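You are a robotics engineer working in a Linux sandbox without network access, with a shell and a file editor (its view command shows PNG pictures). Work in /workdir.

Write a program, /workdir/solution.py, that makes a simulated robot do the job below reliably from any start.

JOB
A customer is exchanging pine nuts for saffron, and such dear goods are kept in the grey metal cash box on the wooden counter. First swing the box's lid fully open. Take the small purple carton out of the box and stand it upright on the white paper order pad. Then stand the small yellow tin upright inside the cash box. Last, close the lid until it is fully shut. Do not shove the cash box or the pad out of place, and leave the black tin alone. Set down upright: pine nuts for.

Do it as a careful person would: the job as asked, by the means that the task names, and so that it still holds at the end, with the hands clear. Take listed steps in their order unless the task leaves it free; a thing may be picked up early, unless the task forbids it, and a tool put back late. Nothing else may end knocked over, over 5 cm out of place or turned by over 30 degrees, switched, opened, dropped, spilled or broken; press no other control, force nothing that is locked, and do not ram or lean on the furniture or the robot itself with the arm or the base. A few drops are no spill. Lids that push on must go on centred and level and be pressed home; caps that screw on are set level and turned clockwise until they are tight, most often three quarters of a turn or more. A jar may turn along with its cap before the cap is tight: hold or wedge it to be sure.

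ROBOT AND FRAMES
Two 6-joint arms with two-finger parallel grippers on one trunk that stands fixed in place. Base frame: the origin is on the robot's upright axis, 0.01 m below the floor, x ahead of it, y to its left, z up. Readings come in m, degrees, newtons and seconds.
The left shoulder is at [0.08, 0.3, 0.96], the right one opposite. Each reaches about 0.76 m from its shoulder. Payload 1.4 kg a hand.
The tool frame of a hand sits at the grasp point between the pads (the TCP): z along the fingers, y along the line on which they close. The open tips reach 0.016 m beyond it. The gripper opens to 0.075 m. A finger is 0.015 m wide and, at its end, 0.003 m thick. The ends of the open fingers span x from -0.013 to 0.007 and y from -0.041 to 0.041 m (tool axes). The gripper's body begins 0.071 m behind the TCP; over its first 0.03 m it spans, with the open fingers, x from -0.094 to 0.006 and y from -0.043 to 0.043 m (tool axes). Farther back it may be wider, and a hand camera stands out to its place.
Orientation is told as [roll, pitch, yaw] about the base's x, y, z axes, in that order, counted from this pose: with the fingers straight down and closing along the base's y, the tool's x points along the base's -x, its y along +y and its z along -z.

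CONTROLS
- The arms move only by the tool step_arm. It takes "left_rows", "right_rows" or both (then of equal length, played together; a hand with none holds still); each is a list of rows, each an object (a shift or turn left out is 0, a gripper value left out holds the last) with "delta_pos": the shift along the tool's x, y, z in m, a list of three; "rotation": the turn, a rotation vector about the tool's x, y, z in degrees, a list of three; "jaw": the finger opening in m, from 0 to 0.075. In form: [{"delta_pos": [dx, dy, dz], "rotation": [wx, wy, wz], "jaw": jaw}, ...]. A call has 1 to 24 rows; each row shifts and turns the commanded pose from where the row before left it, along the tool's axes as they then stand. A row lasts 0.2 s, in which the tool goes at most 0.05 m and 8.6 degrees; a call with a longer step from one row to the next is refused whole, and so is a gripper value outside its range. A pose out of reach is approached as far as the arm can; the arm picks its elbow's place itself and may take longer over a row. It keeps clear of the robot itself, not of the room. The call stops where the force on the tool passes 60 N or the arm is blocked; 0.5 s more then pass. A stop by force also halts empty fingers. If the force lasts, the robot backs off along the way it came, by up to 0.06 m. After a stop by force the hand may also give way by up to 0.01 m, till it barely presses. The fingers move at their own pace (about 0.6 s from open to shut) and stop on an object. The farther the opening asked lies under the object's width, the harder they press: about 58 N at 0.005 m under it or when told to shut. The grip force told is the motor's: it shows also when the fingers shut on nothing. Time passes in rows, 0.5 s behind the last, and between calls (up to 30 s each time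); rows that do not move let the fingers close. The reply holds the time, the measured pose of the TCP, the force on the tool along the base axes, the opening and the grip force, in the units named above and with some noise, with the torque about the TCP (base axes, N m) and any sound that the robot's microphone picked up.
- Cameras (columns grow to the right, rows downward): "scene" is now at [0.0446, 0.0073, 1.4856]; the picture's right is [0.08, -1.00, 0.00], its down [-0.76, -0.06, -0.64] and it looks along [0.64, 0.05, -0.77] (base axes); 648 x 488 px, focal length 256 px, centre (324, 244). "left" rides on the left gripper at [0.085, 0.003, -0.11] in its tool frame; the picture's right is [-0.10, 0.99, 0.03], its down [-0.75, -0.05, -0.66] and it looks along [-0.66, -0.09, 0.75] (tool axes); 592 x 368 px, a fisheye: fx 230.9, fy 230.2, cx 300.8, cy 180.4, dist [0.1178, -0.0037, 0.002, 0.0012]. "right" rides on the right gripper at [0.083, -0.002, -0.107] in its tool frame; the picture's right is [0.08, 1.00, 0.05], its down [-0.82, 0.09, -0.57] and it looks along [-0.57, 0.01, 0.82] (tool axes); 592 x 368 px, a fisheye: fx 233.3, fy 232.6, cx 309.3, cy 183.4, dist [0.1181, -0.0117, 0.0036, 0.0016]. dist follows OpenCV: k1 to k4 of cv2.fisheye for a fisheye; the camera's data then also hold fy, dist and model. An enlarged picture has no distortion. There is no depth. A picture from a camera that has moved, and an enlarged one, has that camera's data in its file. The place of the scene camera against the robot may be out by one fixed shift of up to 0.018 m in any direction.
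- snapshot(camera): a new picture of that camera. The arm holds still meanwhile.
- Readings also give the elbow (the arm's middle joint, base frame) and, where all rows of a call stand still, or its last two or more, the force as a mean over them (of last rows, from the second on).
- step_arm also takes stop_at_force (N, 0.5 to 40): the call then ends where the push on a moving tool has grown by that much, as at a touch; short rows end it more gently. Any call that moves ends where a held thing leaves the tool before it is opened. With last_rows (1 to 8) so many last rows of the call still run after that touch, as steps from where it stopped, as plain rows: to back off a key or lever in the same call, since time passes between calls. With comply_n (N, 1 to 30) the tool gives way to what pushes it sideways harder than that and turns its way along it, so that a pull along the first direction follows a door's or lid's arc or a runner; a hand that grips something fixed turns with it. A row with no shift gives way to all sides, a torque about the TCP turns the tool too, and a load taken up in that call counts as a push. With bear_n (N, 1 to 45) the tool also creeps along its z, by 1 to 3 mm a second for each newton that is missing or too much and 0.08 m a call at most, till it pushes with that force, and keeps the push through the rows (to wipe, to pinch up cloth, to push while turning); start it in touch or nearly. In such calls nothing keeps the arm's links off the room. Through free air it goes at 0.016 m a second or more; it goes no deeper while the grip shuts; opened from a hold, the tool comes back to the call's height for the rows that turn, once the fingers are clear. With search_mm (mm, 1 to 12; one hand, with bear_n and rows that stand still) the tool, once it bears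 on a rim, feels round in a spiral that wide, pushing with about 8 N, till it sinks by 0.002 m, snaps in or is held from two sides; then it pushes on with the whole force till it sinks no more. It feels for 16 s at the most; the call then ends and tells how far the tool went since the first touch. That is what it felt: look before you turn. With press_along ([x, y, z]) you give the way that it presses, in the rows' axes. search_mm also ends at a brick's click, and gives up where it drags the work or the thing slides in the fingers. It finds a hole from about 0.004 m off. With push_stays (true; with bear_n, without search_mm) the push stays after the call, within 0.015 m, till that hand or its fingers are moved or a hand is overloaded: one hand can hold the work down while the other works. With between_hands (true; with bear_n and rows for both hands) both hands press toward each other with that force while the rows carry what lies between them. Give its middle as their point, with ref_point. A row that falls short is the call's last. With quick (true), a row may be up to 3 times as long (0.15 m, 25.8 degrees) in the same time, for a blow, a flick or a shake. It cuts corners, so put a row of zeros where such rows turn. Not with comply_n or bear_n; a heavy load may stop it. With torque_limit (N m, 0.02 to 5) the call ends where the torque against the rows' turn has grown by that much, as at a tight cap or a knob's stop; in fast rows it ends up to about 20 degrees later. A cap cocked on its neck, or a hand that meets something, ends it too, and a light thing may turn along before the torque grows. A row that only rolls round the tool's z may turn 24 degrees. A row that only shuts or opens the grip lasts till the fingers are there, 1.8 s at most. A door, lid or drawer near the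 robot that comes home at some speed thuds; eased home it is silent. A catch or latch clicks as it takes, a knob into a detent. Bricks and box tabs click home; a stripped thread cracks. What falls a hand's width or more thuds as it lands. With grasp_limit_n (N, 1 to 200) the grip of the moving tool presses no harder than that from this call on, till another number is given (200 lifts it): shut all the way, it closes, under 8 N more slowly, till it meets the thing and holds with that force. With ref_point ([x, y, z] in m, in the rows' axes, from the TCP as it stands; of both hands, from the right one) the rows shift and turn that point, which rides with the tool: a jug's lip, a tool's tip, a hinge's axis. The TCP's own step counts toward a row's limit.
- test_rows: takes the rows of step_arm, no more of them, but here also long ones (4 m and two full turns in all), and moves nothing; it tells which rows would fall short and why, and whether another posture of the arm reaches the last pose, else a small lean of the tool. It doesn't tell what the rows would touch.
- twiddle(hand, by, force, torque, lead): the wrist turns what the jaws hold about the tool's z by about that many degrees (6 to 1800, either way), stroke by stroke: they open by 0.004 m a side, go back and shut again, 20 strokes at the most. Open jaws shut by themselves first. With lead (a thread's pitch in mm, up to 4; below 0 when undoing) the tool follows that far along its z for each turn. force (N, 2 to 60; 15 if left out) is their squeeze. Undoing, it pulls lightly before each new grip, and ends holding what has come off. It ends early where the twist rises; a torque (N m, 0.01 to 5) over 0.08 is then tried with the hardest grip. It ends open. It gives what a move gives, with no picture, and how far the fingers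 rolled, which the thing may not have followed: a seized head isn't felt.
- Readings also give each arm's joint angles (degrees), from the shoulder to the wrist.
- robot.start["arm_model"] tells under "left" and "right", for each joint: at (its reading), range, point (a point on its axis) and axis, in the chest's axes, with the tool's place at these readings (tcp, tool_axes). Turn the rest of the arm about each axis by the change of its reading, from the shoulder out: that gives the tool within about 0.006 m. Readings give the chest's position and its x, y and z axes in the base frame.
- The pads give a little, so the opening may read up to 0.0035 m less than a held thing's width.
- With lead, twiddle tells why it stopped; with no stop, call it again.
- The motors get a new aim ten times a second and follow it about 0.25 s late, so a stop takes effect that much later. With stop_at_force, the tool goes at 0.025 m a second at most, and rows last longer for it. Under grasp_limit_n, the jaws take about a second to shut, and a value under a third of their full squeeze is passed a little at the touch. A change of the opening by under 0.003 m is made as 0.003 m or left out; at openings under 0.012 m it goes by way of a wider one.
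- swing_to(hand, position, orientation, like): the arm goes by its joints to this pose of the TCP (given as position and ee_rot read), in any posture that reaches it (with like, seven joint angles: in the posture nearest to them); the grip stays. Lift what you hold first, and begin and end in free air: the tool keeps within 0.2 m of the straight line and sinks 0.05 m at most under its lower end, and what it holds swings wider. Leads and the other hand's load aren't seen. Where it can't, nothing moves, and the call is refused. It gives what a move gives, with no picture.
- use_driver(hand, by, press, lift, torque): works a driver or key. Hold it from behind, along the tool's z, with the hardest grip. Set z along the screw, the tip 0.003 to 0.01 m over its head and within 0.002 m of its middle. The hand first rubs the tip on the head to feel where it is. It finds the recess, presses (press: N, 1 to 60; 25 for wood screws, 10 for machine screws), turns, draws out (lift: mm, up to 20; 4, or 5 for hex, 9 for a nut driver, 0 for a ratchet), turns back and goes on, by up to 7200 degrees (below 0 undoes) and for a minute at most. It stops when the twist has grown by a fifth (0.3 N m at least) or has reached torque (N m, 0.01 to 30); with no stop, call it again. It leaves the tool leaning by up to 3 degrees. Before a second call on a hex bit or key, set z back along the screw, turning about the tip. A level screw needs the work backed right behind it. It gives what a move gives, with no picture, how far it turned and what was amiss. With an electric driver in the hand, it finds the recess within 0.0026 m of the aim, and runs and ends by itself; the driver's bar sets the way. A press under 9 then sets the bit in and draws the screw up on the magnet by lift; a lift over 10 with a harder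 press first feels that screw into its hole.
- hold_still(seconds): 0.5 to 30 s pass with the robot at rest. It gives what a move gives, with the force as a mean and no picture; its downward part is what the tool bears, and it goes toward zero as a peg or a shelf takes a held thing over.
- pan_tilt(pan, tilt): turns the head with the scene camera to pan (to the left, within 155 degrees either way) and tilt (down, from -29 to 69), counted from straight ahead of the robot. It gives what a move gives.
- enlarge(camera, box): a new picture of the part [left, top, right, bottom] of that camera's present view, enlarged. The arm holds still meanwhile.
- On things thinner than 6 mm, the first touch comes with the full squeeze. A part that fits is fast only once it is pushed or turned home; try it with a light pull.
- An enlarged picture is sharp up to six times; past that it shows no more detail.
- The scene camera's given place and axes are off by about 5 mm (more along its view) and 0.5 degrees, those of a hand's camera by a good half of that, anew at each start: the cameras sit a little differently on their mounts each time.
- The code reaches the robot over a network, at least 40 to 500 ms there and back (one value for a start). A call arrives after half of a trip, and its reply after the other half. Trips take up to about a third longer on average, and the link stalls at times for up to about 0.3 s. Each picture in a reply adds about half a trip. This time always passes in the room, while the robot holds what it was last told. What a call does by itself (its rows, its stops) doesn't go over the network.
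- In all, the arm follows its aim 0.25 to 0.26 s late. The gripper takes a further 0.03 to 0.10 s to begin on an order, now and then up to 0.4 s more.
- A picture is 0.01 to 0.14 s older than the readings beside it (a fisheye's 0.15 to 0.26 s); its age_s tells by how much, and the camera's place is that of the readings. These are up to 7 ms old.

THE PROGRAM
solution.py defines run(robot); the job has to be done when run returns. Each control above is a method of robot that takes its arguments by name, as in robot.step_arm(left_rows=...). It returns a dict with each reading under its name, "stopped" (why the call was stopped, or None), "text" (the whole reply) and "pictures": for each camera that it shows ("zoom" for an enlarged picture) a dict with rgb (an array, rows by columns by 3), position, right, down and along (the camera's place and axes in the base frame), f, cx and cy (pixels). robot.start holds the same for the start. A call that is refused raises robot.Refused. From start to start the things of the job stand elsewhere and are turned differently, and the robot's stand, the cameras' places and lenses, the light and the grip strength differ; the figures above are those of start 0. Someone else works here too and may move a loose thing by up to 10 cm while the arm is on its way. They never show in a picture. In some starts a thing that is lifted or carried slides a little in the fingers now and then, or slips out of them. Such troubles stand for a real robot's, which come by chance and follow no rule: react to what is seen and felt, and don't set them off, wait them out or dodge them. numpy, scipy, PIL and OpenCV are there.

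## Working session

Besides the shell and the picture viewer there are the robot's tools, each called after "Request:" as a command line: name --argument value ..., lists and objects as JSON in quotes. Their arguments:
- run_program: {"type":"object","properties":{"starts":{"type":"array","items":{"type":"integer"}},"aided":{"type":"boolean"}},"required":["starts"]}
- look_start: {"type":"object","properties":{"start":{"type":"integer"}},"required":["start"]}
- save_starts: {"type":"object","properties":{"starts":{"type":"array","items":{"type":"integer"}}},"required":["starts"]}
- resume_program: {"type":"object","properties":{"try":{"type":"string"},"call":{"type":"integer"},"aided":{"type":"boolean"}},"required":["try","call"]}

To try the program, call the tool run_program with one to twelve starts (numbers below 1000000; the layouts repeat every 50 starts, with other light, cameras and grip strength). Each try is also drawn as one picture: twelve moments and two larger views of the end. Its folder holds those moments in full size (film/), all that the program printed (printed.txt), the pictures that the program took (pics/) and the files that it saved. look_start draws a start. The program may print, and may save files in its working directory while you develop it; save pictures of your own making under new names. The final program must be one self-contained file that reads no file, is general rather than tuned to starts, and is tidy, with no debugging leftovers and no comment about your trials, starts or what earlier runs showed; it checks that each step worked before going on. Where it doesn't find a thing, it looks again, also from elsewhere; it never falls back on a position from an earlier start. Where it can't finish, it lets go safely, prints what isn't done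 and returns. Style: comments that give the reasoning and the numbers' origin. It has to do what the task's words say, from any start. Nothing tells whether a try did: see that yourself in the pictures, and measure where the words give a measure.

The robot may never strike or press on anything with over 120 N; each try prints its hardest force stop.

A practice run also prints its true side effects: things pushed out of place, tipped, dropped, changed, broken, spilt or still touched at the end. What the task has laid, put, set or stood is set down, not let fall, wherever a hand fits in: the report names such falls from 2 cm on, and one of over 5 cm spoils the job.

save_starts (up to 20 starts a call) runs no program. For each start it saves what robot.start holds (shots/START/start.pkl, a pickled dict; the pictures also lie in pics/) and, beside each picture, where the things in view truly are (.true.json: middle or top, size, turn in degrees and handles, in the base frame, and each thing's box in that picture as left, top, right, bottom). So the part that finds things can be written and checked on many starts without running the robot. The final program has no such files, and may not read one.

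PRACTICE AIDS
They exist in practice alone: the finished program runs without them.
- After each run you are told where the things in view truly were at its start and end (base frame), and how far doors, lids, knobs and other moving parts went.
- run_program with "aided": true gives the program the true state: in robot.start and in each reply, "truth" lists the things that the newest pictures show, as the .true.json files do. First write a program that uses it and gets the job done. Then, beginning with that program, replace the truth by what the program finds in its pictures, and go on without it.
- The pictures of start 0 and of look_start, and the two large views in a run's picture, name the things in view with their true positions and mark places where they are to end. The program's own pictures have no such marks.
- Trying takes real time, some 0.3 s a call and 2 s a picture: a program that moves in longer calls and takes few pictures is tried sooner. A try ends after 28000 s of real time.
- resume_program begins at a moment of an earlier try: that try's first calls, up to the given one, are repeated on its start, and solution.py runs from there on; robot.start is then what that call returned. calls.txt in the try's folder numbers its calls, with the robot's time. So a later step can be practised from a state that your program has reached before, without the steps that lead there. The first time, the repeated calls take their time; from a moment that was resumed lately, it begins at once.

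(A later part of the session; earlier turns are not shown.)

```bash
cd /workdir && cat src/e_lid.py
```

```text
# ---------------------------------------------------------------- the lid

class LidHand:
    """A hand at the front of the cash box, with one finger above the other and the camera toward the other arm."""

    RIM = 0.170             # from the hinge to the lid's front wall

    def __init__(self, arm, head, box):
        self.arm, self.head = arm, head
        # The box as the head sees it, and as this arm's own readings place it.
        self.seen = self.box = box
        self.ahead, self.leftward = level(box.heading), level(box.heading + 90)
        # The hand's heading against the box's, and how far left of the lock it works.
        self.skew = self.aside = 0

    def directions(self, angle):
        """Along the lid away from the hinge, and the way in which it opens."""
        swing = turn(self.leftward, angle)
        return swing @ -self.ahead, swing @ UP

    def rim(self, angle, inward=0.0):
        return (self.box.at(Box.HINGE) + self.aside * self.leftward
                + (self.RIM * self.box.scale - inward) * self.directions(angle)[0])

    def hand(self, point, tilt=80, deep=0.0, opening=OPEN):
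        """The pose that has the lower fingertip so deep beyond the point."""
        axes = hand_axes(self.box.heading + self.skew, tilt, -90 * self.arm.outward)
        return point - axes @ self.lower_tip(opening) + deep * axes[:, 2], axes

    def lower_tip(self, opening):
        return np.array([0, self.arm.outward * opening / 2, TIP])

    def before(self, height, gap=0.0, *posture):
        """In front of the shut box; heights count from the seam between box and lid."""
        return self.hand(self.rim(0) - gap * self.ahead + height * UP, *posture)

    def bearing(self, angle, pose, inward=0.0):
        """The aim that bears the lid's weight, 2.3 N at the rim and none at 75 degrees, where it balances."""
        outward, opening = self.directions(angle)
        return self.arm.pushing(*pose, 2.3 * np.cos(np.radians(angle + 15)) * opening - inward * outward)

    def aim_at_lock(self, reach):
        """Correct the box's place, sideways and in height, by where the hand's camera sees the lock."""
        view, lock = self.arm.look(), self.box.lock()
        score, seen = lock.best_shift(view, Lock.colour(view), np.array([self.leftward, UP]), reach)
        note("lock", view, seen, score)
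        say("lock shift", (seen.foot - lock.foot) * 1000, score)
        if score > Lock.least_score:
            self.box = self.box.moved(seen.foot - lock.foot)

    def touch(self, expected):
        """Creep up to the box. It slides at less force than the arm feels, but the head sees it move by 0.6 mm."""
        arm, edge = self.arm, self.head.rear_edge(self.seen)
        while (arm.aim - expected) @ self.ahead < 0.05 and arm.joints(arm.aim, arm.aim_axes)[2] > Arm.LOWEST[2] + 2:
            arm.shift(0.004 * self.ahead)
            nudge = np.correlate(self.head.rear_edge(self.seen), edge, "full").argmax() - len(edge) + 1
            if nudge >= 3:
                say("touched", nudge * 0.2, (arm.position - expected) * 1000)
                self.box = self.box.moved((arm.position - expected) @ self.ahead * self.ahead)
                self.seen = self.seen.moved(0.0002 * nudge * self.ahead)
                return
        raise Failure("the finger does not meet the cash box")

    def follow_box(self, seen):
        """Keep up with a box that the head has seen move."""
        self.box, self.seen = self.box.moved(seen.foot - self.seen.foot), seen

    def withdraw(self):
        arm = self.arm
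        backs = [(arm.aim - back * arm.aim_axes[:, 2], arm.aim_axes) for back in (0.015, 0.03, 0.045, 0.06)]
        arm.follow([(arm.aim, arm.aim_axes), *(pose for pose in backs if arm.slack([pose]) > 0)], step=0.015)
        arm.park()


class Lifter(LidHand):
    """The right hand: it pinches the lip above the lock, near its left end, to pull the catch open."""

    TILT, JAWS, ASIDE = 85, 0.032, 0.016

    def at_lip(self, gap=0.0, above=0.0):
        """The lip is 10 mm thick and begins just above the seam."""
        self.aside = self.ASIDE
        return self.before(0.006 + above, gap, self.TILT, 0, 0)

    def is_clear_of(self, tin):
        return min(hand_gap(tin.points(), *self.at_lip(gap), self.JAWS) for gap in (0, 0.025, 0.05)) > 0.015

    def waiting(self):
        """A pose between the lip and the arm's park: drawn in, but with the wrist already bent."""
        arm = self.arm
        there, home = arm.joints(*self.at_lip(0.04, 0.08)), arm.joints(arm.home[:3], hand_axes(*arm.home[3:]))
        return arm.pose(there + (home - there) * [0.5, 1, 1, 0.4, 0, 0])

    def pinch_lip(self):
        arm = self.arm
        arm.travel(*self.waiting(), jaw=self.JAWS, step=0.045)
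        arm.travel(*self.at_lip(0.04, 0.08))
        for _ in range(3):
            arm.move(*self.at_lip(0.03), step=0.015)
            self.aim_at_lock(0.03)
            arm.move(*self.at_lip(0.018), step=0.008)
            arm.settle(self.at_lip()[0], 0.0015, np.array([self.leftward, UP]))
            self.touch(self.at_lip()[0])
            arm.set_jaws(0, grasp_limit_n=200)
            say("lip", arm.width, (arm.position - self.at_lip()[0]) * 1000)
            if 0.004 < arm.width < 0.015:
                return True
            arm.set_jaws(self.JAWS)
        return False

    def let_go(self):
        """The camera lies under the other hand and has to come out sideways."""
        arm = self.arm
        arm.move(arm.position, arm.axes, step=0.004)
        arm.set_jaws(self.JAWS)
        say("gone 1")
        arm.shift(-0.04 * arm.aim_axes[:, 2], step=0.01)
        arm.shift((self.at_lip(0, 0.07)[0] - arm.aim) * UP - 0.02 * self.leftward, step=0.015)
        say("gone 2")
        arm.travel(*self.waiting())
        arm.park()


class Swinger(LidHand):
    """The left hand: it holds the box down while the catch is pulled, and swings the lid."""

    DEPTH = 0.029           # from the lid's rim to the inside of its top
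    NAIL_TILT = 43

    def __init__(self, arm, head, box):
        super().__init__(arm, head, box)

        def ease(skew):
            self.skew = skew
            slack = arm.slack([self.before(-0.04, 0.06), self.before(0.07, 0.06),
                               self.hooking(62, 0.02, 3), self.hooking(3, -0.04)])
            bend = abs(arm.joints(*self.before(0))[4])
            position, axes = self.stretched(self.rim(Box.STOP), 80, 0.02)
            short = max((self.hand(self.rim(Box.STOP), 103, 0.02)[0] - position) @ self.ahead, 0)
            return 4 * min(slack, 8) - 0.5 * max(bend, 25) - abs(skew) - 30 * axes[2, 2] - 2000 * short

        self.skew = self.swing_skew = max((-22, -15, -8, 0, 8, 15), key=ease)
        self.nail_skew = self.sag = 0

    def stretched(self, point, tilt, *fingers):
        """The hand's pose at a point, with the wrist lowered as far as the reach demands."""
        while tilt < 103 and self.arm.joints(*self.hand(point, tilt, *fingers))[2] < Arm.LOWEST[2] + 6:
            tilt += 1
        position, axes = self.hand(point, tilt, *fingers)
        return self.arm.reachable(position, axes, 3), axes

    def hooking(self, angle, deep, pull=0.0, below=0.0, opening=OPEN):
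        """The lower finger lies so deep under the lid's front wall, flat from 80 degrees on, and pulls it outward."""
        tilt = np.interp(angle, (0, 30, 62, 80, Box.STOP), (53, 82, 100, 100, 80))
        return self.bearing(angle, self.stretched(self.rim(angle, 0.003 + below), tilt, deep, opening), -pull)

    def locate(self):
        """Sight the lock and touch the wall beside it."""
        arm, self.skew, self.aside = self.arm, self.swing_skew, 0
        arm.travel(*self.before(0.07, 0.05), jaw=OPEN)
        arm.move(*self.before(-0.005, 0.05))
        self.aim_at_lock(0.05)
        for gap in (0.04, 0.015, 0.015):
            arm.move(*self.before(-0.022, gap))
            self.touch(self.before(-0.022)[0])
            touch = arm.position
            arm.move(*self.before(-0.03, 0.025), step=0.01)
            # With the distance known the sighting gives the true height: was it the wall, not the lip?
            self.aim_at_lock(0.024)
            say("touch height", (touch - self.before(0)[0])[2])
            if -0.036 < (touch - self.before(0)[0])[2] < -0.006:
                break
        arm.park()

    def at_seam(self, height, gap=0.0, aside=0.0):
        """The nail's pose: fingers steep, a finger's width beyond the end of the lip."""
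        self.skew, self.aside = self.nail_skew, 0.052 + aside
        return self.before(height, gap, self.NAIL_TILT)

    def feel_top(self):
        """The fingers sag less when they point down, so the height is felt anew, on the lid's top."""
        arm, top = self.arm, self.at_seam(0.032, -0.025)[0]
        arm.travel(*self.at_seam(0.09, -0.025), jaw=OPEN)
        arm.move(top + 0.015 * UP, step=0.012)
        arm.lower(top - 0.05 * UP)
        say("top", (arm.position - top) * 1000)
        self.sag = (top - arm.position)[2]
        self.box = self.box.moved(-self.sag * UP)
        arm.follow([self.at_seam(0.055, gap) for gap in (-0.025, 0.025)], step=0.012)

    def set_nail(self, aside):
        """Put the lower fingertip against the lid's wall, from where it can slide down into the seam."""
        arm, wall = self.arm, self.at_seam(0.012, 0, aside)
        arm.move(wall[0] - 0.025 * self.ahead, wall[1], step=0.012)
        arm.settle(wall[0], 0.002, np.array([self.leftward, UP]))
        arm.follow([wall, arm.pushing(*wall, 2 * self.ahead - UP, self.lower_tip(OPEN))], step=0.005)
        say("nail", self.tip() * 1000, arm.joints(arm.position, arm.axes))

    def tip(self):
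        """How far the lower fingertip is ahead of, left of and above its place in the seam."""
        return (self.arm.position + self.arm.axes @ self.lower_tip(OPEN) - self.rim(0)) @ turn(UP, self.box.heading)

    def swing_up(self, start):
        """Lead the lid right to its stop; falling there, it could throw the box over.

        The finger's friction brakes it. A pinch this deep would jam and lever the box about.
        """
        arm, deep, poses = self.arm, self.DEPTH * self.box.scale, []
        for angle, self.skew in np.linspace((start + 5, self.skew), (56, self.swing_skew), 10):
            self.box = self.box.moved(self.sag / 10 * UP)
            poses.append(self.hooking(angle, np.interp(angle, (35, 56), (0.02, deep))))
        arm.follow(poses[:5], step=0.01)
        say("half", (arm.position - arm.aim) * 1000)
        arm.follow(poses[5:], step=0.01)
        say("inside", (arm.position - arm.aim) * 1000)
        for angles in ((62, 65), (71, 74), (78, 82), (86, 89), (92, 95), (98, 101), (104,)):
            arm.follow([self.hooking(angle, deep, 2.5) for angle in angles], step=0.005)
            say("arc", angles[-1], (arm.position - arm.aim) * 1000)
        arm.move(*self.hooking(Box.STOP - 2, deep, below=0.025), step=0.005)
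        say("let go")
        self.withdraw()

    def pinch(self, deep):
        """Take the open lid by its front wall; the lower finger goes first, so that it lies flat."""
        arm = self.arm
        arm.travel(*self.hooking(Box.STOP, -0.05, below=0.025), jaw=OPEN)
        arm.move(*self.hooking(Box.STOP, deep, below=0.025), step=0.008)
        for opening in (OPEN, 0.055, 0.035, 0.02):
            arm.move(*self.hooking(Box.STOP, deep, 1, opening=opening), jaw=opening, step=0.008, grasp_limit_n=20)
        arm.set_jaws(0)
        say("pinched", arm.width, (arm.position - arm.aim) * 1000)

    def let_down(self, deep):
        """Draw the lid past its balance, let it ride down on the lower finger and slip that out."""
        arm = self.arm
        for angles in ((103, 101), (98, 95), (91, 87), range(82, 59, -5)):
            arm.follow([self.hooking(angle, deep, 0.5, opening=0.012) for angle in angles], step=0.004, jaw=0)
            say("pull", angles[-1], arm.width, (arm.position - arm.aim) * 1000)
        for opening in (0.035, 0.055, OPEN):
            arm.move(*self.hooking(58, deep, opening=opening), jaw=opening, step=0.008)
        arm.follow([self.hooking(angle, 0.017) for angle in range(54, 3, -5)], step=0.01)
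        say("low")
        arm.move(*self.hooking(2, -0.04), step=0.004)
        say("out", arm.heard)
        arm.park()

    def press(self):
        """Push on the lid's front until the aim lies 4 cm under it, which takes 5 to 10 N."""
        arm = self.arm
        spot = self.box.at((-0.06, 0, Box.size[2]))
        axes = hand_axes(arm.bearing_of(spot), 50)
        arm.travel(arm.reachable(spot + 0.06 * UP, axes), axes, jaw=0.03)
        arm.follow([(arm.reachable(spot + height * UP, axes), axes) for height in (0.02, -0.04)], step=0.01)
        say("pressed")
        arm.move(arm.reachable(spot + 0.07 * UP, axes))
        arm.park()

    def close(self):
        # Where the fingers would have to point upward to reach the lip, take the rim nearer to the arm.
        self.skew = self.swing_skew
        for self.aside in (0, 0.045, 0.09):
            if self.hooking(Box.STOP, 0.024)[1][2, 2] < 0.09:
                break
        say("aside", self.aside)
        for deep in (0.024, 0.032, 0.04, 0.05):
            self.arm.heard = ""
            self.pinch(deep)
            self.let_down(deep)
            if not self.head.sees_lid_up(self.seen):
                if "click" not in self.arm.heard:
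                    self.press()
                return
        raise Failure("the lid does not come down")


class Catch:
    """Both hands' work on the catch.

    The catch holds up to three times the box's weight, and the shut lid covers
    all that the box could be held down by, save the top of its wall in the
    1.5 mm seam. So the left hand hooks a fingertip in there like a nail while
    the right one tugs at the lip. The left upper finger stops the lid's jump.
    """

    AJAR = 15               # degrees; the finger then lies under the lid's rim and above the carton
    REST = (7, 12)          # N up at the lip and down in the seam between tugs; 7 N keep a freed lid ajar
    TUGS = range(12, 49, 4)     # N; catches take up to about 42 N

    def __init__(self, swinger, lifter):
        self.swinger, self.lifter = swinger, lifter
        self.left, self.right = swinger.arm, lifter.arm
        self.nail = self.lip = None

    def strain(self, lift, down):
        """The aims for these forces. A push keeps the nail in the seam; the pinch and the counter's friction bear it."""
        push = (4.5 + 0.2 * down) * self.swinger.ahead
        return {self.left: self.left.pushing(*self.nail, push - down * UP, self.swinger.lower_tip(OPEN)),
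                self.right: self.right.pushing(*self.lip, lift * UP - 0.7 * push, (0, 0, TIP))}

    def tug(self, lift):
        """The aims on the way up to a tug, 8 N apart; the box's own weight takes 4 N of it."""
        levels = np.linspace(self.REST, (lift, max(lift - 4, self.REST[1])), 2 + (lift - 8) // 8)
        return [self.strain(*forces) for forces in levels]

    def spread(self, least):
        """Turn the hands apart until their aims can pass each other: in a tug these lie 0.3 m above and below them."""
        swinger, lifter = self.swinger, self.lifter
        for lifter.skew in range(least, 41, 4):
            swinger.nail_skew = -22 - lifter.skew / 2
            # The arms' readings disagree by a centimetre, which has to be spare.
            self.nail, self.lip = swinger.at_seam(0, 0.005, -0.01), lifter.at_lip()
            way = [{self.left: swinger.at_seam(0.08), self.right: lifter.at_lip(0.03)}, self.strain(0, 0),
                   *self.tug(self.TUGS[-1])]
            if self.right.slack([lifter.at_lip(0.04, 0.08), lifter.at_lip(0.04), self.lip]) > 6 and can_pass(way):
                break
        say("spread", lifter.skew, swinger.nail_skew)

    def seat_nail(self):
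        """Slide the fingertip down the lid's wall, slowly, or it would skip the seam. True if it stays there."""
        swinger, left = self.swinger, self.left
        axes, self.lip = left.axes, (self.right.position, self.right.axes)
        for down in (2, 3, 4, 5, 6, 7, 9, 12):
            self.nail = left.position - swinger.tip()[1] * swinger.leftward, axes
            move_together(self.strain(2, down), 0.25)
            say("seat", down, swinger.tip() * 1000)
        if -0.014 < swinger.tip()[2] < 0.008:
            return True
        self.relax()
        return False

    def relax(self):
        move_together({self.left: self.nail, self.right: self.lip})

    def pull(self):
        """Tug harder and harder; a lasting pull the robot would take for a blocked arm. True once the lid is ajar."""
        for lift in self.TUGS:
            aims = self.tug(lift)
            done = can_pass(aims) and play([*aims[1:], *aims[::-1]], quick=True)
            say("pull", lift, done, self.swinger.tip() * 1000, (self.right.position - self.lip[0]) * 1000, self.right.width)
            if not done or self.right.width < 0.004:
                break
            if self.right.position[2] > self.lip[0][2] + 0.012:
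                return True
        self.relax()
        return False

    def hand_over(self):
        """Ease both hands off together and bring the nail's finger up under the lid."""
        swinger, lifter, (position, axes) = self.swinger, self.lifter, self.lip
        rim = swinger.rim(self.AJAR)
        move_together({self.left: swinger.hand(rim - 0.008 * UP, swinger.NAIL_TILT, 0.024),
                       self.right: self.right.pushing(position + rim - swinger.rim(0), axes, 3.5 * UP)})
        say("relaxed", swinger.tip() * 1000, (self.right.position - position) * 1000, self.right.width)
        self.left.move(*swinger.bearing(self.AJAR, swinger.hand(rim, 55, 0.026), 1), step=0.005)
        say("propped", swinger.tip() * 1000, (self.right.position - position) * 1000, self.right.width)

    def open(self):
        """True if the lid ends lying on the left hand's lower finger."""
        swinger, lifter = self.swinger, self.lifter
        swinger.locate()
        # The left hand has found how far the head misjudges the box; that roughly holds for the right one.
        lifter.seen, lifter.box = swinger.seen, swinger.box
        ajar = False
        if lifter.pinch_lip():
            swinger.follow_box(lifter.seen)
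            swinger.feel_top()
            for aside in (0, 0.005, 0.01):
                swinger.set_nail(aside)
                if self.seat_nail():
                    ajar = self.pull()
                    break
        if ajar:
            self.hand_over()
        lifter.let_go()
        say("lifter gone", swinger.tip() * 1000)
        return ajar
```

```bash
cd /workdir && cat src/b_see.py src/d_head.py
```

```text
# ---------------------------------------------------------------- pictures

def densest(samples, start, width):
    """The densest spot of a cloud of samples near start (mean shift)."""
    spot = np.array(start, float)
    for factor in (3, 2, 2, 1, 1, 1, 1):
        weight = np.exp(-0.5 * (((samples - spot) / (factor * width)) ** 2).sum(1)) + 1e-30
        spot = weight @ samples / weight.sum()
    return spot


class View:
    """A picture with its camera and with colours that the light does not change.

    red = ln(R/G) and yellow = ln(G/B) are counted from the picture's commonest
    tint, which is the grey of wall, box and robot. On that scale the wood lies
    near (0.24, 0.30), the tin's label near (0.16, 0.6) and the carton near
    (0.43, -0.4).
    """

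    def __init__(self, picture, whole=None):
        self.picture = picture
        self.eye = np.array(picture["position"], float)
        self.axes = np.column_stack([picture[name] for name in ("right", "down", "along")])
        # The offset of 6 grey levels keeps the grain of dark parts from looking coloured.
        log = np.log(cv2.GaussianBlur(picture["rgb"].astype(np.float32), (0, 0), 0.7) + 6)
        tint = log[..., :2] - log[..., 1:]
        self.grey = whole.grey if whole else densest(tint[::3, ::3][log[::3, ::3, 1] > 3], (0, 0), 0.04)
        self.red, self.yellow = np.moveaxis(tint - self.grey, 2, 0)
        self.wood = ramp(np.minimum(self.red / 0.24, self.yellow / 0.30), 0.15, 0.75)
        wooden = self.wood >= 0.8 * self.wood.max()
        self.wood_tint = whole.wood_tint if whole else densest(tint[wooden][::9] - self.grey, (0.24, 0.30), 0.04)
        self.light = log.mean(2) - np.percentile(log.mean(2)[wooden], 60)

    def pixels(self, points):
        camera = self.picture
        x, y, z = np.moveaxis((points - self.eye) @ self.axes, -1, 0)
        if camera.get("model") == "fisheye":
            radius = np.hypot(x, y) + 1e-12
            angle = np.arctan2(radius, z)
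            scale = angle * np.polyval([*camera["dist"][::-1], 1], angle ** 2) / radius
        else:
            scale = 1 / np.maximum(z, 1e-3)
        return camera["cx"] + camera["f"] * x * scale, camera["cy"] + camera.get("fy", camera["f"]) * y * scale

    def sample(self, image, points, outside=0.0):
        columns, rows = self.pixels(points)
        return map_coordinates(image, [rows, columns], order=1, cval=outside)


class Screen:
    """The plane through a point that faces an eye; outlines are compared on it, in metres."""

    def __init__(self, eye, point):
        self.eye, self.point = eye, point
        self.distance = np.linalg.norm(point - eye)
        self.normal = unit(point - eye)
        across = unit(np.cross(self.normal, UP))
        self.axes = np.array([across, np.cross(across, self.normal)])

    def flat(self, points):
        rays = points - self.eye
        return rays @ self.axes.T * (self.distance / (rays @ self.normal))[..., None]

    def solid(self, flat):
        return self.point + flat @ self.axes

    def hull(self, points):
        flat = self.flat(points)
        return flat[cv2.convexHull(flat.astype(np.float32), returnPoints=False)[:, 0]]


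def along_outline(polygon, count):
    """Evenly spaced points on a counter-clockwise polygon, and the outward normals there."""
    sides = np.roll(polygon, -1, 0) - polygon
    lengths = np.linalg.norm(sides, axis=1) + 1e-12
    ends = np.cumsum(lengths)
    at = (np.arange(count) + 0.5) / count * ends[-1]
    side = np.searchsorted(ends, at)
    forward = sides[side] / lengths[side, None]
    points = polygon[side] + forward * (at - ends[side] + lengths[side])[:, None]
    return points, forward[:, ::-1] * [1, -1]


def beyond_outline(polygon, points):
    """Signed distance of points from a counter-clockwise polygon (outside is positive)."""
    sides = np.roll(polygon, -1, 0) - polygon
    offsets = points[:, None] - polygon
    share = np.clip((offsets * sides).sum(2) / ((sides ** 2).sum(1) + 1e-18), 0, 1)
    gaps = np.linalg.norm(offsets - share[..., None] * sides, axis=2)
    outward = np.sign(offsets[..., 0] * sides[:, 1] - offsets[..., 1] * sides[:, 0])
    return (gaps * outward)[np.arange(len(points)), gaps.argmin(1)]


def rounded_rectangle(half_x, half_y, radius, height):
    angles = np.radians([corner + step for corner in (0, 90, 180, 270) for step in (1, 30, 60, 89)])
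    cos, sin = np.cos(angles), np.sin(angles)
    return np.column_stack([np.sign(cos) * (half_x - radius) + radius * cos,
                            np.sign(sin) * (half_y - radius) + radius * sin,
                            np.full(len(angles), height)])


# ---------------------------------------------------------------- things

class Thing:
    """An upright thing: the middle of its foot, its heading and its size against the usual one.

    A kind of thing gives its shape and its colour. The usual sizes only start
    the fit; place, heading and size all come from the pictures.
    """

    headings = (0,)
    least_score = 0.4

    def __init__(self, foot, heading=0.0, scale=1.0):
        self.foot, self.heading, self.scale = np.array(foot, float), heading, scale

    def moved(self, shift):
        return type(self)(self.foot + shift, self.heading, self.scale)

    def at(self, local):
        """A point of the usual-size shape in the base frame."""
        return self.foot + self.scale * np.asarray(local) @ turn(UP, self.heading).T

    def covers(self, points, margin=0.0):
        """Whether the points lie over the thing's footprint, by at least the margin."""
        local = (points - self.foot) @ turn(UP, self.heading)
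        return bool((abs(local[..., :2]) < np.multiply(self.size[:2], self.scale / 2) - margin).all())

    @property
    def height(self):
        return self.size[2] * self.scale

    @property
    def middle(self):
        return self.foot + UP * self.height / 2

    def points(self):
        return self.at(grid(np.linspace(-0.5, 0.5, 3), np.linspace(-0.5, 0.5, 5), (0, 0.5, 1)) * self.size)

    def outline(self, screen):
        return screen.hull(self.points())

    def doubt(self, view):
        """What speaks against a match, beyond its colour."""
        return 0.0

    def best_shift(self, view, image, directions, reach):
        """Slide the outline along two directions to where it is fullest of the thing's colour."""
        screen = Screen(view.eye, self.middle)
        rim, normals = along_outline(self.outline(screen), 36)
        step = min(self.size[:2]) / 12
        centre = rim.mean(0)
        inside, outside = np.vstack([rim - step * normals, (rim[::2] + centre) / 2]), rim + 1.5 * step * normals
        # The upper part counts more, since the box's wall may hide the lower one.
        weights = 1 + (inside[:, 1] - centre[1]) / np.ptp(rim[:, 1])
        steps = np.arange(-(reach // step), reach // step + 1) * step
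        shifts = np.stack(np.meshgrid(steps, steps), -1).reshape(-1, 2) @ directions
        scores = (view.sample(image, screen.solid(inside) + shifts[:, None]) @ weights / weights.sum()
                  - view.sample(image, screen.solid(outside) + shifts[:, None]).mean(1))
        return scores.max(), self.moved(shifts[scores.argmax()])

    def edges(self, view, image, reach):
        """Points in space on the rays where the thing's colour ends, near its outline."""
        screen = Screen(view.eye, self.middle)
        rim, normals = along_outline(self.outline(screen), 120)
        offsets = np.linspace(-1.5, 1.5, 61) * reach
        lines = rim[:, None] + offsets[:, None] * normals[:, None]
        profiles = view.sample(image, screen.solid(lines), outside=np.nan)
        seen = ~np.isnan(profiles).any(1)
        profiles = gaussian_filter1d(np.nan_to_num(profiles), 0.7, axis=0, mode="wrap")
        fall = -gaussian_filter1d(profiles, 2.5, axis=1, order=1, mode="nearest")
        best = (fall * np.exp(-0.5 * (offsets / (1.5 * reach)) ** 2)).argmax(1)
        before = np.arange(len(offsets)) < best[:, None]
        drop = (profiles * before).max(1) - np.where(before, 1, profiles).min(1)
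        return screen.solid(lines[np.arange(len(rim)), best][seen & (drop > 0.45)])

    def fitted(self, view, image, freedom):
        """Fit the outline to the colour's edges.

        freedom is how far x, y, z, heading and scale may plausibly be off.
        Returns the fitted thing and the share of its outline that was seen.
        """
        start, freedom = np.array([*self.foot, self.heading, self.scale]), np.array(freedom)
        screen = Screen(view.eye, self.middle)
        noise = max(0.0006, 0.5 * screen.distance / view.picture["f"])

        def varied(change):
            values = start + change * freedom
            return type(self)(values[:3], *values[3:])

        def misfit(change):
            gaps = beyond_outline(varied(change).outline(screen), edges) / noise
            # Stray edges count little (Cauchy), and neighbouring points err together (0.3).
            return np.r_[0.3 * np.sign(gaps) * np.sqrt(np.log1p((gaps / slack) ** 2)) * slack, change]

        change = np.zeros(5)
        for part in (1, 0.7, 0.4, 0.3):
            reach = max(part * min(self.size[:2]) / 6, 2.5 * noise)
            slack = max(1, reach / noise / 4)
            edges = screen.flat(varied(change).edges(view, image, reach))
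            if len(edges) < 15:
                return self, 0.0
            change = least_squares(misfit, change, diff_step=1e-3, max_nfev=15).x
        gaps = beyond_outline(varied(change).outline(screen), edges)
        return varied(change), (abs(gaps) < 3 * noise).sum() / 120


class Box(Thing):
    """The shut cash box. Its own x runs from the lock to the hinge, its y to the left."""

    name = "cash box"
    size = (0.168, 0.250, 0.087)
    headings = range(-45, 46, 5)
    HINGE = np.array([0.0855, 0, 0.055])
    STOP = 105

    def lock(self):
        return Lock(self.at((-0.088, 0, 0.020)), self.heading, self.scale)

    def opened(self):
        """Points on the walls and on the lid at its stop."""
        walls = along_outline(rounded_rectangle(0.082, 0.123, 0.002, 0)[:, :2], 100)[0]
        lid = grid(np.linspace(-0.09, 0.08, 15), np.linspace(-0.127, 0.127, 21), (self.HINGE[2], self.size[2]))
        return self.at([*((x, y, z) for x, y in walls for z in (0, 0.03, self.HINGE[2])),
                        *(self.HINGE + (lid - self.HINGE) @ turn([0, 1, 0], self.STOP).T)])

    def points(self):
        x, y, z = self.size
        return self.at(np.vstack([rounded_rectangle(x / 2, y / 2, 0.008, 0.012),
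                                  rounded_rectangle(x / 2, y / 2, 0.008, z - 0.010),
                                  rounded_rectangle(x / 2 - 0.010, y / 2 - 0.010, 0.008, z)]))

    @staticmethod
    def colour(view):
        return (1 - view.wood) * ramp(view.light, -0.55, -0.25)


class Pad(Thing):
    name = "order pad"
    size = (0.090, 0.127, 0.008)
    headings = range(-90, 90, 10)

    @staticmethod
    def colour(view):
        """White paper, or the red strip that binds it."""
        return np.maximum(ramp(view.light, 0.15, 0.65) * (1 - view.wood), ramp(view.red - view.yellow, 0.2, 0.5))

    def doubt(self, view):
        """Unlike other white or red patches, the pad has wood all round it."""
        ring = along_outline(rounded_rectangle(0.06, 0.08, 0.01, 0)[:, :2], 40)[0]
        return 0.5 * (1 - view.sample(view.wood, self.at(np.pad(ring, ((0, 0), (0, 1))))).mean())


class Carton(Thing):
    name = "purple carton"
    size = (0.035, 0.066, 0.060)
    headings = range(-90, 90, 15)
    least_score = 0.25
    squeeze = 10

    def holds(self):
        """The headings from which a hand can take it, each with the width between the jaws."""
        return [(self.heading + 90 * quarter, self.size[1 - quarter % 2] * self.scale) for quarter in range(4)]

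    @staticmethod
    def colour(view):
        return ramp(np.minimum(view.red, -view.yellow), 0.05, 0.25) * ramp(view.red, 0.95, 0.75)


class Tin(Thing):
    name = "yellow tin"
    size = (0.046, 0.046, 0.0595)
    squeeze = 25

    def holds(self):
        return [(heading, self.size[0] * self.scale) for heading in range(-105, 106, 15)]

    @staticmethod
    def colour(view):
        """Yellower for its redness than the wood, whose own hue changes with the light."""
        hue = np.clip(view.wood_tint[1] / max(view.wood_tint[0], 0.1), 1.15, 1.8)
        return ramp(view.yellow - hue * np.maximum(view.red, 0.08), 0.06, 0.18)

    def outline(self, screen):
        """The near side of the label; the metal top and rims have no colour of their own."""
        radius, towards = self.size[0] * self.scale / 2, screen.eye - self.foot
        spread = np.arccos(min(radius / np.hypot(*towards[:2]), 0.9))
        angles = np.arctan2(towards[1], towards[0]) + np.linspace(-spread, spread, 15)
        arc = self.foot + radius * np.column_stack([np.cos(angles), np.sin(angles), 0 * angles])
        return screen.flat(np.vstack([arc + 0.07 * self.height * UP, arc[::-1] + 0.93 * self.height * UP]))


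class Lock(Thing):
    """The shiny disc in the middle of the box's front wall, just under the lid's lip. It mirrors the wood."""

    size = (0.020, 0.020, 0.020)

    @staticmethod
    def colour(view):
        return ramp(view.red + view.yellow, 0.12, 0.4)

    def points(self):
        radius = self.size[2] / 2
        return self.at(rounded_rectangle(radius, radius, radius, 0)[:, ::-1] + [0, 0, radius])


def search(view, kind):
    """The best match for a kind of thing on the part of the counter that the arms reach, or None."""
    image = kind.colour(view)
    spots = grid(np.arange(0.33, 0.8, 0.12), np.arange(-0.5, 0.35, 0.12), [COUNTER])
    matches = [kind(spot, heading).best_shift(view, image, np.eye(3)[:2], 0.06)
               for spot in spots for heading in kind.headings]
    score, thing = max(matches, key=lambda match: match[0] - match[1].doubt(view))
    return thing if score > kind.least_score else None


# ---------------------------------------------------------------- the head camera

class Head:
    """The scene camera. It has no depth, so it places things as if the counter were COUNTER high."""

    def __init__(self, robot):
        self.robot = robot
        self.view = None

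    def look(self, pan=-8, tilt=50):
        self.robot.pan_tilt(pan=pan, tilt=tilt)
        self.view = View(self.robot.snapshot(camera="scene")["pictures"]["scene"])

    def close_up(self, point, width):
        """An enlarged picture that is so many metres wide at the point."""
        view = self.view
        rows, columns = view.light.shape
        half = np.array([1, rows / columns]) * view.picture["f"] * width / 2 / np.linalg.norm(point - view.eye)
        middle = np.clip(view.pixels(point), half, [columns, rows] - half)
        box = [int(edge) for edge in (*(middle - half), *(middle + half))]
        return View(self.robot.enlarge(camera="scene", box=box)["pictures"]["zoom"], view)

    def find(self, kind):
        """The thing in the present view, or None."""
        thing = search(self.view, kind)
        if thing is None:
            return None
        near = self.close_up(thing.middle, max(kind.size) + 0.25)
        thing, share = thing.fitted(near, kind.colour(near), (0.02, 0.02, 1e-5, 10, 0.04))
        note(kind.name, near, thing, share)
        return thing if share > 0.25 else None

    def rear_edge(self, box):
        """The change of colour across the shut box's rear edge, in steps of 0.2 mm, where no arm hides it."""
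        strip = box.at(grid(np.arange(0.05, 0.13, 0.0002), np.linspace(-0.11, -0.04, 40), [Box.size[2]]))
        view = self.close_up(strip.mean(0), 0.3)
        return gaussian_filter1d(view.sample(Box.colour(view), strip).reshape(-1, 40).mean(1), 4, order=1)

    def sees_lid_up(self, box):
        """The lid rests only shut or at its stop, and there it hides the wood behind the box."""
        self.look()
        strip = box.at(grid(np.linspace(0.11, 0.14, 6), np.linspace(-0.1, -0.03, 12), [Box.size[2]]))
        say("wood behind", self.view.sample(self.view.wood, strip).mean())
        return self.view.sample(self.view.wood, strip).mean() < 0.4

    def lock_of(self, box):
        """Where the lock is; it shows whether the lid is up or down."""
        view = self.close_up(box.lock().middle, 0.3)
        return box.lock().best_shift(view, Lock.colour(view), np.eye(3)[:2], 0.04)[1].foot
```

```bash
cd /workdir && cat src/f_carry.py src/g_job.py dev/dbg.py dev/x_open.py; cat dev/g.sh dev/l.sh dev/w.py dev/t33.py
```

```text
# ---------------------------------------------------------------- carrying things

BITE = 0.022                # the TCP goes this far below a thing's top: above its middle, so that it hangs plumb
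LIFT = 0.085                # carried things clear the tins and the box's wall (0.06) though the arm sags


TILTS = (10, 18, 25, 32, 39, 45, 50, 55)     # beyond 55 degrees the hand's camera would touch the counter

# A stance is the TCP's x, y and z with the hand's heading and tilt.
Grip = namedtuple("Grip", "cost arm stance width opening")


def pose_of(stance):
    return stance[:3], hand_axes(*stance[3:])


def shifted(stance, by):
    return stance + [*by, 0, 0]


def grip_stance(thing, heading, tilt):
    """The fingers reach 4 mm past the thing's axis, so that a short aim still grips it."""
    return np.array([*(thing.foot + (thing.height - BITE) * UP + 0.004 * level(heading)), heading, tilt])


def within_reach(arm, stance):
    return np.array([*arm.reachable(*pose_of(stance)), *stance[3:]])


class Room:
    """What stands on the counter, as a cloud of points, and how a hand can get in between."""

    def __init__(self, view, box, solids, harmless):
        """solids and harmless are lists of the points of known things."""
        heights = COUNTER + np.arange(0, 0.25, 0.03)
        nearest = min(points[:, 0].min() for points in solids + harmless)
        bare = cv2.blur(view.wood * ramp(view.light, -1.1, -0.7), (5, 5))
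        # Unknown things stand where neither wood nor a known thing shows. They are as high
        # as a tin at least, and may reach up for as long as no wood shows behind them.
        points = grid(np.arange(nearest - 0.05, 0.85, 0.012), np.arange(-0.55, box.foot[1], 0.012), heights)
        filled = view.sample(bare, points) < 0.45
        for known in solids + harmless:
            screen = Screen(view.eye, known.mean(0))
            filled[filled] = beyond_outline(screen.hull(known), screen.flat(points[filled])) > 0.008
        columns = np.logical_and.accumulate(filled.reshape(-1, len(heights)), axis=1)
        columns[:, :3] = columns[:, :1]
        self.points = np.vstack([points[columns.ravel()], *solids])
        disc = np.array([radius * level(angle) for radius in (0.015, 0.035, 0.055) for angle in range(0, 360, 20)])
        spots = grid(np.arange(nearest - 0.06, 0.62, 0.04), np.arange(-0.3, box.foot[1], 0.04), [COUNTER])
        self.free_spots = spots[(view.sample(bare, spots[:, None] + disc) > 0.5).all(1)]

    def strain(self, arm, stance, opening):
        """The cost of going down to a stance: joints near their limits, things near the hand, awkward angles."""
        bearing, own = arm.bearing_of(stance[:3]), shifted(stance, arm.offset)
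        slack = arm.slack([pose_of(shifted(own, 0.025 * UP))])
        if slack < 2:
            return np.inf
        high = within_reach(arm, shifted(own, LIFT * UP))
        slack = min(slack, arm.slack([pose_of(own), pose_of(high)]))
        if slack < 2:
            return np.inf
        spare = arm.slack([pose_of(shifted(own, 0.025 * UP + 0.02 * level(bearing)))])
        near = self.points[np.linalg.norm(self.points - stance[:3], axis=1) < 0.3] + arm.offset
        gap = min(hand_gap(near, *pose_of(each), opening) for each in (own, high))
        return (8 * ramp(slack, 8, 0) + 12 * ramp(spare, 5, -20) + 10 * ramp(gap, 0.025, 0)
                + 3000 * max(0.004 - gap, 0) + 0.2 * abs(stance[4] - 25) + 0.04 * abs(stance[3] - bearing))

    def grips(self, arms, things):
        """For each arm, tilt and gripped width: the cheapest grip on any of the things, the first being preferred."""
        best = {}
        for arm, thing, tilt in product(arms, things, TILTS):
            bearing = arm.bearing_of(thing.foot)
            for heading, width in thing.holds():
                stance = grip_stance(thing, bearing + wrap(heading - bearing), tilt)
                # Wide jaws forgive more error of aim, narrow ones fit in beside a wall.
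                for opening in {min(width + play, OPEN) for play in (0.012, 0.026)}:
                    cost = (self.strain(arm, stance, opening) + 400 * (width + 0.026 - opening)
                            + 100 * np.linalg.norm(thing.foot - things[0].foot))
                    if cost < (best[arm, tilt, width].cost if (arm, tilt, width) in best else np.inf):
                        best[arm, tilt, width] = Grip(cost, arm, stance, width, opening)
        return best

    def plan(self, arms, thing, goals, stops):
        """The grips with which to take the thing and to set it down.

        It goes to one of the goals, or else to a stop from which the other
        hand, or the same in a better posture, can take it on. The hand's tilt
        has to stay the same on the way, as the thing is to stay upright.
        """
        def standing(spots):
            return self.grips(arms, [type(thing)(spot, heading, thing.scale)
                                     for spot in spots for heading in thing.headings])

        def trip(starts, ends):
            return min(((starts[key].cost + ends[key].cost, starts[key], ends[key]) for key in starts if key in ends),
                       key=lambda option: option[0], default=(np.inf, None, None))

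        here, there = self.grips(arms, [thing]), standing(goals)
        best = trip(here, there)
        self.info = f"direct {best[0]:.0f}"
        for stop in stops if best[0] > 40 else ():
            between = standing([stop])
            first = trip(here, between)
            cost = first[0] + trip(between, there)[0] + 10
            if cost < best[0]:
                best = cost, *first[1:]
                self.second = trip(between, there)
        return best

    def go(self, arm, end, **options):
        """Move through the air to a stance, drawing the hand in on the way as far as keeps it clear."""
        heading, fingers = heading_of(np.cross(arm.aim_axes[:, 1], UP)), arm.aim_axes[:, 2]
        start = np.array([*arm.aim, heading, heading_of((-fingers[2], fingers @ level(heading)))])

        def path(pulls):
            corners = [start, *(shifted(stance, -pull * level(arm.bearing_of(stance[:3])))
                                for stance, pull in zip((start, end), pulls)), end]
            return [within_reach(arm, stance) for first, second in zip(corners, corners[1:])
                    for stance in np.linspace(first, second, 1 + int(np.ceil(
                        max(abs(second - first) / [0.02, 0.02, 0.02, 7, 7]))))[1:]]

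        def risk(stances):
            poses = [pose_of(stance) for stance in stances]
            gaps = np.array([hand_gap(self.points + arm.offset, *pose, OPEN) for pose in poses])
            return (np.maximum(1 - gaps / 0.04, 0) ** 2).sum() + 0.01 * len(poses) + max(-arm.slack(poses), 0) * 100

        stances = min(map(path, product((0, 0.05, 0.1, 0.16), repeat=2)), key=risk)
        say("go", len(stances), risk(stances))
        return arm.follow([pose_of(stance) for stance in stances], **options)


class Errand:
    """Takes one thing with one hand and stands it elsewhere."""

    def __init__(self, room, thing, take, put):
        self.room, self.thing, self.take, self.put, self.arm = room, thing, take, put, take.arm

    def do(self):
        arm = self.arm
        if self.pick_up():
            self.set_down()
        self.room.go(arm, arm.home, jaw=OPEN)

    def sight(self, expected, reach):
        """Where the hand's camera sees the thing, or None."""
        view = self.arm.look()
        image = expected.colour(view)
        score, seen = expected.best_shift(view, image, np.array([level(self.take.stance[3] + 90), UP]), reach)
        seen, share = seen.fitted(view, image, (0.02, 0.02, 0.02, 2, 0.01))
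        note("hand", view, seen, share)
        say("sight", (seen.foot - expected.foot) * 1000, seen.heading - expected.heading, score, share)
        return type(seen)(seen.foot, expected.heading, expected.scale) if score > 0.2 and share > 0.15 else None

    def over(self, thing, height):
        return shifted(grip_stance(thing, *self.take.stance[3:]), height * UP)

    def rise(self, stance):
        """Go straight up from where the hand is, as far as the reach lets it."""
        arm = self.arm
        low = np.array([*arm.aim[:2], arm.position[2], *stance[3:]])
        return arm.follow([pose_of(within_reach(arm, shifted(low, height * UP)))
                           for height in np.linspace(0.01, LIFT + 0.01, 6)], step=0.01)

    def pick_up(self):
        """False if it has to be planned anew."""
        arm, take = self.arm, self.take
        seen = self.thing.moved(arm.offset)
        self.room.go(arm, self.over(seen, LIFT), jaw=take.opening)
        seen = self.sight(seen, 0.045)
        if seen is None:
            return False
        # A large difference from the head's view means that the thing has been moved, unless it repeats.
        offset = seen.foot - self.thing.foot
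        surprise = min(np.linalg.norm((offset - known)[:2]) for known in (arm.offset, arm.doubted_offset))
        arm.doubted_offset = offset
        say("offset", offset * 1000)
        if surprise > 0.028:
            return False
        arm.offset = offset
        if arm.slack([pose_of(shifted(grip.stance, offset + 0.02 * UP)) for grip in (take, self.put)]) < 0:
            return False
        across = level(take.stance[3] + 90)
        # The jaws open only some mm wider than the carton is long; if a tip lands on it, try to either side.
        for aside in (0, 0.003, -0.003, 0.006, -0.006):
            arm.move(*pose_of(within_reach(arm, self.over(seen, 0.052))), step=0.01)
            seen = self.sight(seen, 0.02)
            if seen is None:
                return False
            target = self.over(seen, 0)[:3] + aside * across
            arm.settle(target, 0.001, across[None])
            if arm.lower(target, steer=0.6):
                break
        else:
            self.rise(take.stance)
            return False
        arm.offset = seen.foot - self.thing.foot
        say("down", (arm.position - target) * 1000)
        note("down", arm.look(), seen, 0)
        arm.set_jaws(0, grasp_limit_n=seen.squeeze)
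        say("gripped", arm.width, take.width)
        if abs(arm.width - take.width) > 0.009:
            arm.set_jaws(take.opening)
            self.rise(take.stance)
            return False
        return self.rise(take.stance) and self.holding()

    def holding(self):
        say("holding", self.arm.width)
        return self.arm.width > self.take.width - 0.012

    def set_down(self):
        arm = self.arm
        stance = shifted(self.put.stance, arm.offset)
        self.room.go(arm, shifted(stance, (LIFT + 0.01) * UP))
        if not self.holding():
            return
        arm.follow([pose_of(within_reach(arm, shifted(stance, height * UP))) for height in (0.07, 0.05)], step=0.01)
        if arm.lower(stance[:3] + 0.015 * UP, steer=0.6):
            arm.lower(stance[:3] - 0.03 * UP)
        say("standing", (arm.position - stance[:3]) * 1000)
        arm.shift(0.005 * UP)
        arm.set_jaws(self.put.opening)
        say("released")
        self.rise(stance)
        say("risen")


# ---------------------------------------------------------------- the job

TRIES = 3


class Job:
    def __init__(self, robot):
        self.head, self.left, self.right = Head(robot), Arm(robot, "left"), Arm(robot, "right")
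        self.arms = self.left, self.right
        self.lid = self.pad = None
        self.lid_is_up = False

    def find(self, kind):
        """Look for a thing with the head, then with the head turned, then with each hand."""
        for direction in ((), (12, 56), (-28, 44)):
            self.head.look(*direction)
            if thing := self.head.find(kind):
                return thing
        for arm in self.arms:
            arm.travel(arm.base + [0.3, -0.05 * arm.outward, 0.2], hand_axes(-35 * arm.outward, 35))
            thing = search(arm.look(), kind)
            arm.park()
            if thing:
                return thing
        raise Failure(f"the {kind.name} is nowhere to be seen")

    def bring(self, kind, goals, arrived):
        """Carry a thing, in several legs if need be, until the head camera sees that it has arrived."""
        box = self.lid.seen
        for _ in range(10):
            thing = self.find(kind)
            if arrived(thing):
                return
            other = self.head.find(Tin if kind is Carton else Carton)
            solids = [box.opened() if self.lid_is_up else box.points(), *([other.points()] if other else [])]
            room = Room(self.head.view, box, solids, [self.pad.points(), thing.points()])
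            stops = [*room.free_spots, *(box.at(grid((-0.01, -0.03), (-0.04, -0.065), [0.004])) if kind is Carton else [])]
            cost, take, put = room.plan(self.arms, thing, goals(room, thing), stops)
            say("plan", room.info, cost, take and (take.arm.side, float(take.width)), take and take.stance * [100, 100, 100, 1, 1], put and put.stance * [100, 100, 100, 1, 1])
            if cost > 150:
                raise Failure(f"no hand can bring the {kind.name} to its place")
            Errand(room, thing, take, put).do()
        raise Failure(f"the {kind.name} does not get to its place")

    def open_lid(self):
        self.right.park()
        self.left.park()
        self.pad = self.find(Pad)
        place = self.find(Box).foot

        def aside(room, tin):
            box = self.lid.seen
            spots = [spot for spot in room.free_spots if (spot - box.foot) @ level(box.heading - 90) > 0.14]
            return sorted(spots, key=lambda spot: np.linalg.norm(spot - tin.foot))[:5]

        for attempt in range(TRIES):
            box = self.find(Box)
            if np.linalg.norm(box.foot - place) > 0.035:
                raise Failure("another try would shove the cash box out of place")
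            self.lid = swinger = Swinger(self.left, self.head, box)
            lifter, lock = Lifter(self.right, self.head, box), self.head.lock_of(box)
            catch = Catch(swinger, lifter)
            catch.spread(6 + 6 * attempt)
            self.bring(Tin, aside, lifter.is_clear_of)
            if catch.open():
                swinger.swing_up(Catch.AJAR)
            else:
                swinger.withdraw()
            swinger.follow_box(box.moved(self.head.lock_of(box) - lock))
            say("pushed", (swinger.seen.foot - box.foot) * 1000)
            self.lid_is_up = self.head.sees_lid_up(swinger.seen)
            if self.lid_is_up:
                for hand in (swinger, lifter):
                    hand.arm.offset = (hand.box.foot - hand.seen.foot) @ hand.ahead * hand.ahead
                return
        raise Failure("the lid does not come up")

    def take_carton_out(self):
        pad = self.pad
        nearer = -level(self.right.bearing_of(pad.foot))
        self.bring(Carton, lambda *_: [pad.foot + pad.height * UP + by * nearer for by in (0, 0.012, 0.024)],
                   lambda carton: pad.covers(carton.foot, 0.015))

    def put_tin_in(self):
        box = self.lid.seen
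        self.bring(Tin, lambda *_: box.at(grid((-0.005, -0.025), (0, -0.03, -0.06), [0.004])),
                   lambda tin: box.covers(tin.foot, 0.015))

    def close_lid(self):
        self.lid.close()


def run(robot):
    job = Job(robot)
    steps = [("open the lid", job.open_lid), ("stand the carton on the pad", job.take_carton_out),
             ("stand the tin in the box", job.put_tin_in), ("shut the lid", job.close_lid)]
    for number, (_, step) in enumerate(steps):
        step()




import pickle as _pk, traceback as _tb
np.set_printoptions(precision=3, suppress=True, linewidth=200)
_OUT, _T, _N, _LOG = [], {}, [0], []
def _state():
    l, b = _T.get('cash box lid'), _T.get('cash box')
    if not l or not b: return ''
    _T.setdefault('_b0', b); d = (np.array(b['centre']) - _T['_b0']['centre']) * 1000
    s = f"lid {l['now']} box {d[0]:.0f},{d[1]:.0f} y{b['yaw'] - _T['_b0']['yaw']:.0f} t{b['tilt']}"
    for n in ('saffron carton', 'pine nut tin'):
        if n in _T:
            t = _T[n]; k = (t['centre'], t['tilt'], t['yaw'])
            if _T.get('_' + n) != k: s += f" {n.split()[-1]} {t['centre']} t{t['tilt']} y{t['yaw']:.0f}"
            _T['_' + n] = k
    return s
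def say(*a):
    _LOG.append(f'#{_N[0]} ' + ' '.join(str(np.round(x, 3 if abs(x).max() < 2 else 1)) if isinstance(x, np.ndarray) else f'{x:.4g}' if isinstance(x, float) else str(x) for x in a) + ' || ' + _state())
def note(tag, view, thing, score):
    _OUT.append(dict(tag=tag, picture=view.picture, grey=view.grey, n=_N[0], truth=dict(_T), thing=thing and (type(thing).__name__, thing.foot, thing.heading, thing.scale)))
    if thing: say('see', tag, thing.foot, float(thing.heading), float(thing.scale), 'score', float(score))
class _Wrap:
    def __init__(s, robot): s.robot, s.start, s.Refused = robot, robot.start, robot.Refused; s.take(robot.start)
    def take(s, r): _T.update({t['name']: t for t in r.get('truth', []) if 'centre' in t})
    def __getattr__(s, name):
        def f(**kw):
            r = getattr(s.robot, name)(**kw); _N[0] += 1; s.take(r)
            h = [l for l in r['text'].splitlines() if l.startswith('heard')]
            if r.get('stopped') or h: say('!!', r.get('stopped'), h)
            return r
        return f
_run = run
def run(robot):
    try: _run(_Wrap(robot))
    except Exception as e: print(repr(e)); _LOG.append(_tb.format_exc())
    finally:
        say('end'); _pk.dump(_OUT, open('out.pkl', 'wb')); open('log.txt', 'w').write('\n'.join(_LOG) + '\n')
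TRIES=1
def run(robot):
    job=Job(robot); job.open_lid(); print('RES',_state()[:40])
# logs of a run (default: the last), only the lines that match a pattern
cd /workdir; n=$1; [ "$n" = "-" ] && n=$(ls runs | tail -1 | cut -c1-3)
for r in runs/$n*; do echo "== $r"; grep -v '^ ' $r/log.txt | grep -E "$2" | sed 's/lid 105.0 box/B/; s/  */ /g; s/\[ /[/g; s/ \]/]/g' | sed "${4:-s/ carton \[.*//; s/ tin \[.*//}" | cut -c1-${3:-190}; done
# logs of a run (default: the last), without the lines that match a pattern
cd /workdir; n=$1; [ "$n" = "-" ] && n=$(ls runs | tail -1 | cut -c1-3)
for r in runs/$n*; do echo "== $r"; grep -v '^ ' $r/log.txt | grep -v "${2:-see }" | sed 's/lid 105.0 box/B/; s/  */ /g; s/\[ /[/g; s/ \]/]/g' | cut -c1-${3:-190}; done
from see import *
import see
o=pickle.load(open(f'runs/{sys.argv[1]}/out.pkl','rb')); cols=int(sys.argv[2]); I=[int(a) for a in sys.argv[3:]] or range(len(o)); ims=[]
for i in I:
    e=o[i]; v=View(e['picture']); t=e['thing'] and getattr(see,e['thing'][0])(*e['thing'][1:])
    im=draw(v,[t]); ims.append(im[::-1,::-1].copy() if v.eye[2]<1.4 else im)
w=min(592,1700//cols); mont(ims,'pics/m.png',cols,(w,int(w*0.68)),[f"{i} {o[i]['tag']}" for i in I])
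from see import *
say=lambda *a:None
exec(open('/workdir/src/c_arm.py').read()+open('/workdir/src/e_lid.py').read())
class R0: start=pickle.load(open('/workdir/shots/0/start.pkl','rb'))
class Dry(Arm):
    def follow(s,poses,step=0.03,jaw=None,**o):
        for p,a in poses:
            w=rotvec(s.aim_axes.T@a); n=int(np.linalg.norm(p-s.aim)/0.015+np.linalg.norm(w)/8)+1
            s.tr+=[(s.aim+(p-s.aim)*k/n,s.aim_axes@from_rotvec(w*k/n)) for k in range(1,n+1)]; s.aim,s.aim_axes=s.position,s.axes=p,a
        return True
def cloud(p,a,w):
    L=[(x,sg*(w/2+y),z) for sg in(1,-1) for x,y,z in((0,0,.016),(0,.017,-.024),(-.04,.017,-.024),(.005,.035,-.064),(-.04,.035,-.064),(-.085,.035,-.064))]+[(x,0,-.12) for x in(0,.03,.06,.1)]+[(-.044+.03*np.cos(t),.03*np.sin(t),z) for t in np.arange(0,6.2,1) for z in(-.11,-.15,-.19)]
    return p+np.array(L)@a.T
L,R=Dry(R0,'left'),Dry(R0,'right'); W=[]
for s in range(50):
    ly=layout(s); box=true_box(ly); a,b=Swinger(L,None,box),Lifter(R,None,box); T=ly['T']; tin=true_things(T).get(Tin)
    for b.skew in range(6,41,4):
        if R.slack([b.at_lip(0.04,0.08),b.at_lip(0.04),b.at_lip()])>6: break
    b.skew+=4; a.nail_skew=-22-b.skew/2
    P={'box':np.vstack([box.at(grid(np.linspace(-.085,.085,8),np.linspace(-.125,.125,12),(0.087,0.11)))]),'A':cloud(*a.at_seam(0.0),OPEN)}
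    P['tins']=np.vstack([Tin(np.array(T[n]['centre'])-0.03*UP).points() for n in('pepper tin','pine nut tin') if n in T])
    P['pep']=Tin(np.array(T['pepper tin']['centre'])-0.03*UP).points() if 'pepper tin' in T else np.ones((1,3))*9
    k=[t['centre'] for n,t in T.items() if 'key' in n]; P['reg']=np.array(k)+[-0.03,0.04,0] if k else np.ones((1,3))*9
    R.tr=[]; R.aim,R.aim_axes=R.position,R.axes=b.at_lip(); b.let_go(); tr=R.tr[8:]
    g={n:min(hand_gap(p,*q,b.JAWS) for q in (R.tr if n=='pep' else tr))*1000 for n,p in P.items()}
    L.tr=[]; L.aim,L.aim_axes=L.position,L.axes=L.home[:3],hand_axes(*L.home[3:]); L.travel(*a.at_seam(0.09,-0.025))
    W.append([s,b.skew,R.slack(R.tr),*g.values(),b.waiting()[0][2]*100,tin is None or b.is_clear_of(tin),L.slack(L.tr+[a.at_seam(0),a.at_seam(0.055,0.025)]),1000*min(hand_gap(np.vstack([cloud(*b.at_lip(),0.01),P['box'][::2]]),*q,OPEN) for q in L.tr)])
W=np.array(W,float); print('s skew slack box A tins pep reg z clear Lslack Lgap'); print(W.min(0).round(),W.max(0).round(),W[:,9].sum())
for c in (2,3,4,5,6,7,10,11): print(c,[(int(w[0]),int(w[c])) for w in W[np.argsort(W[:,c])[:5]]])
```

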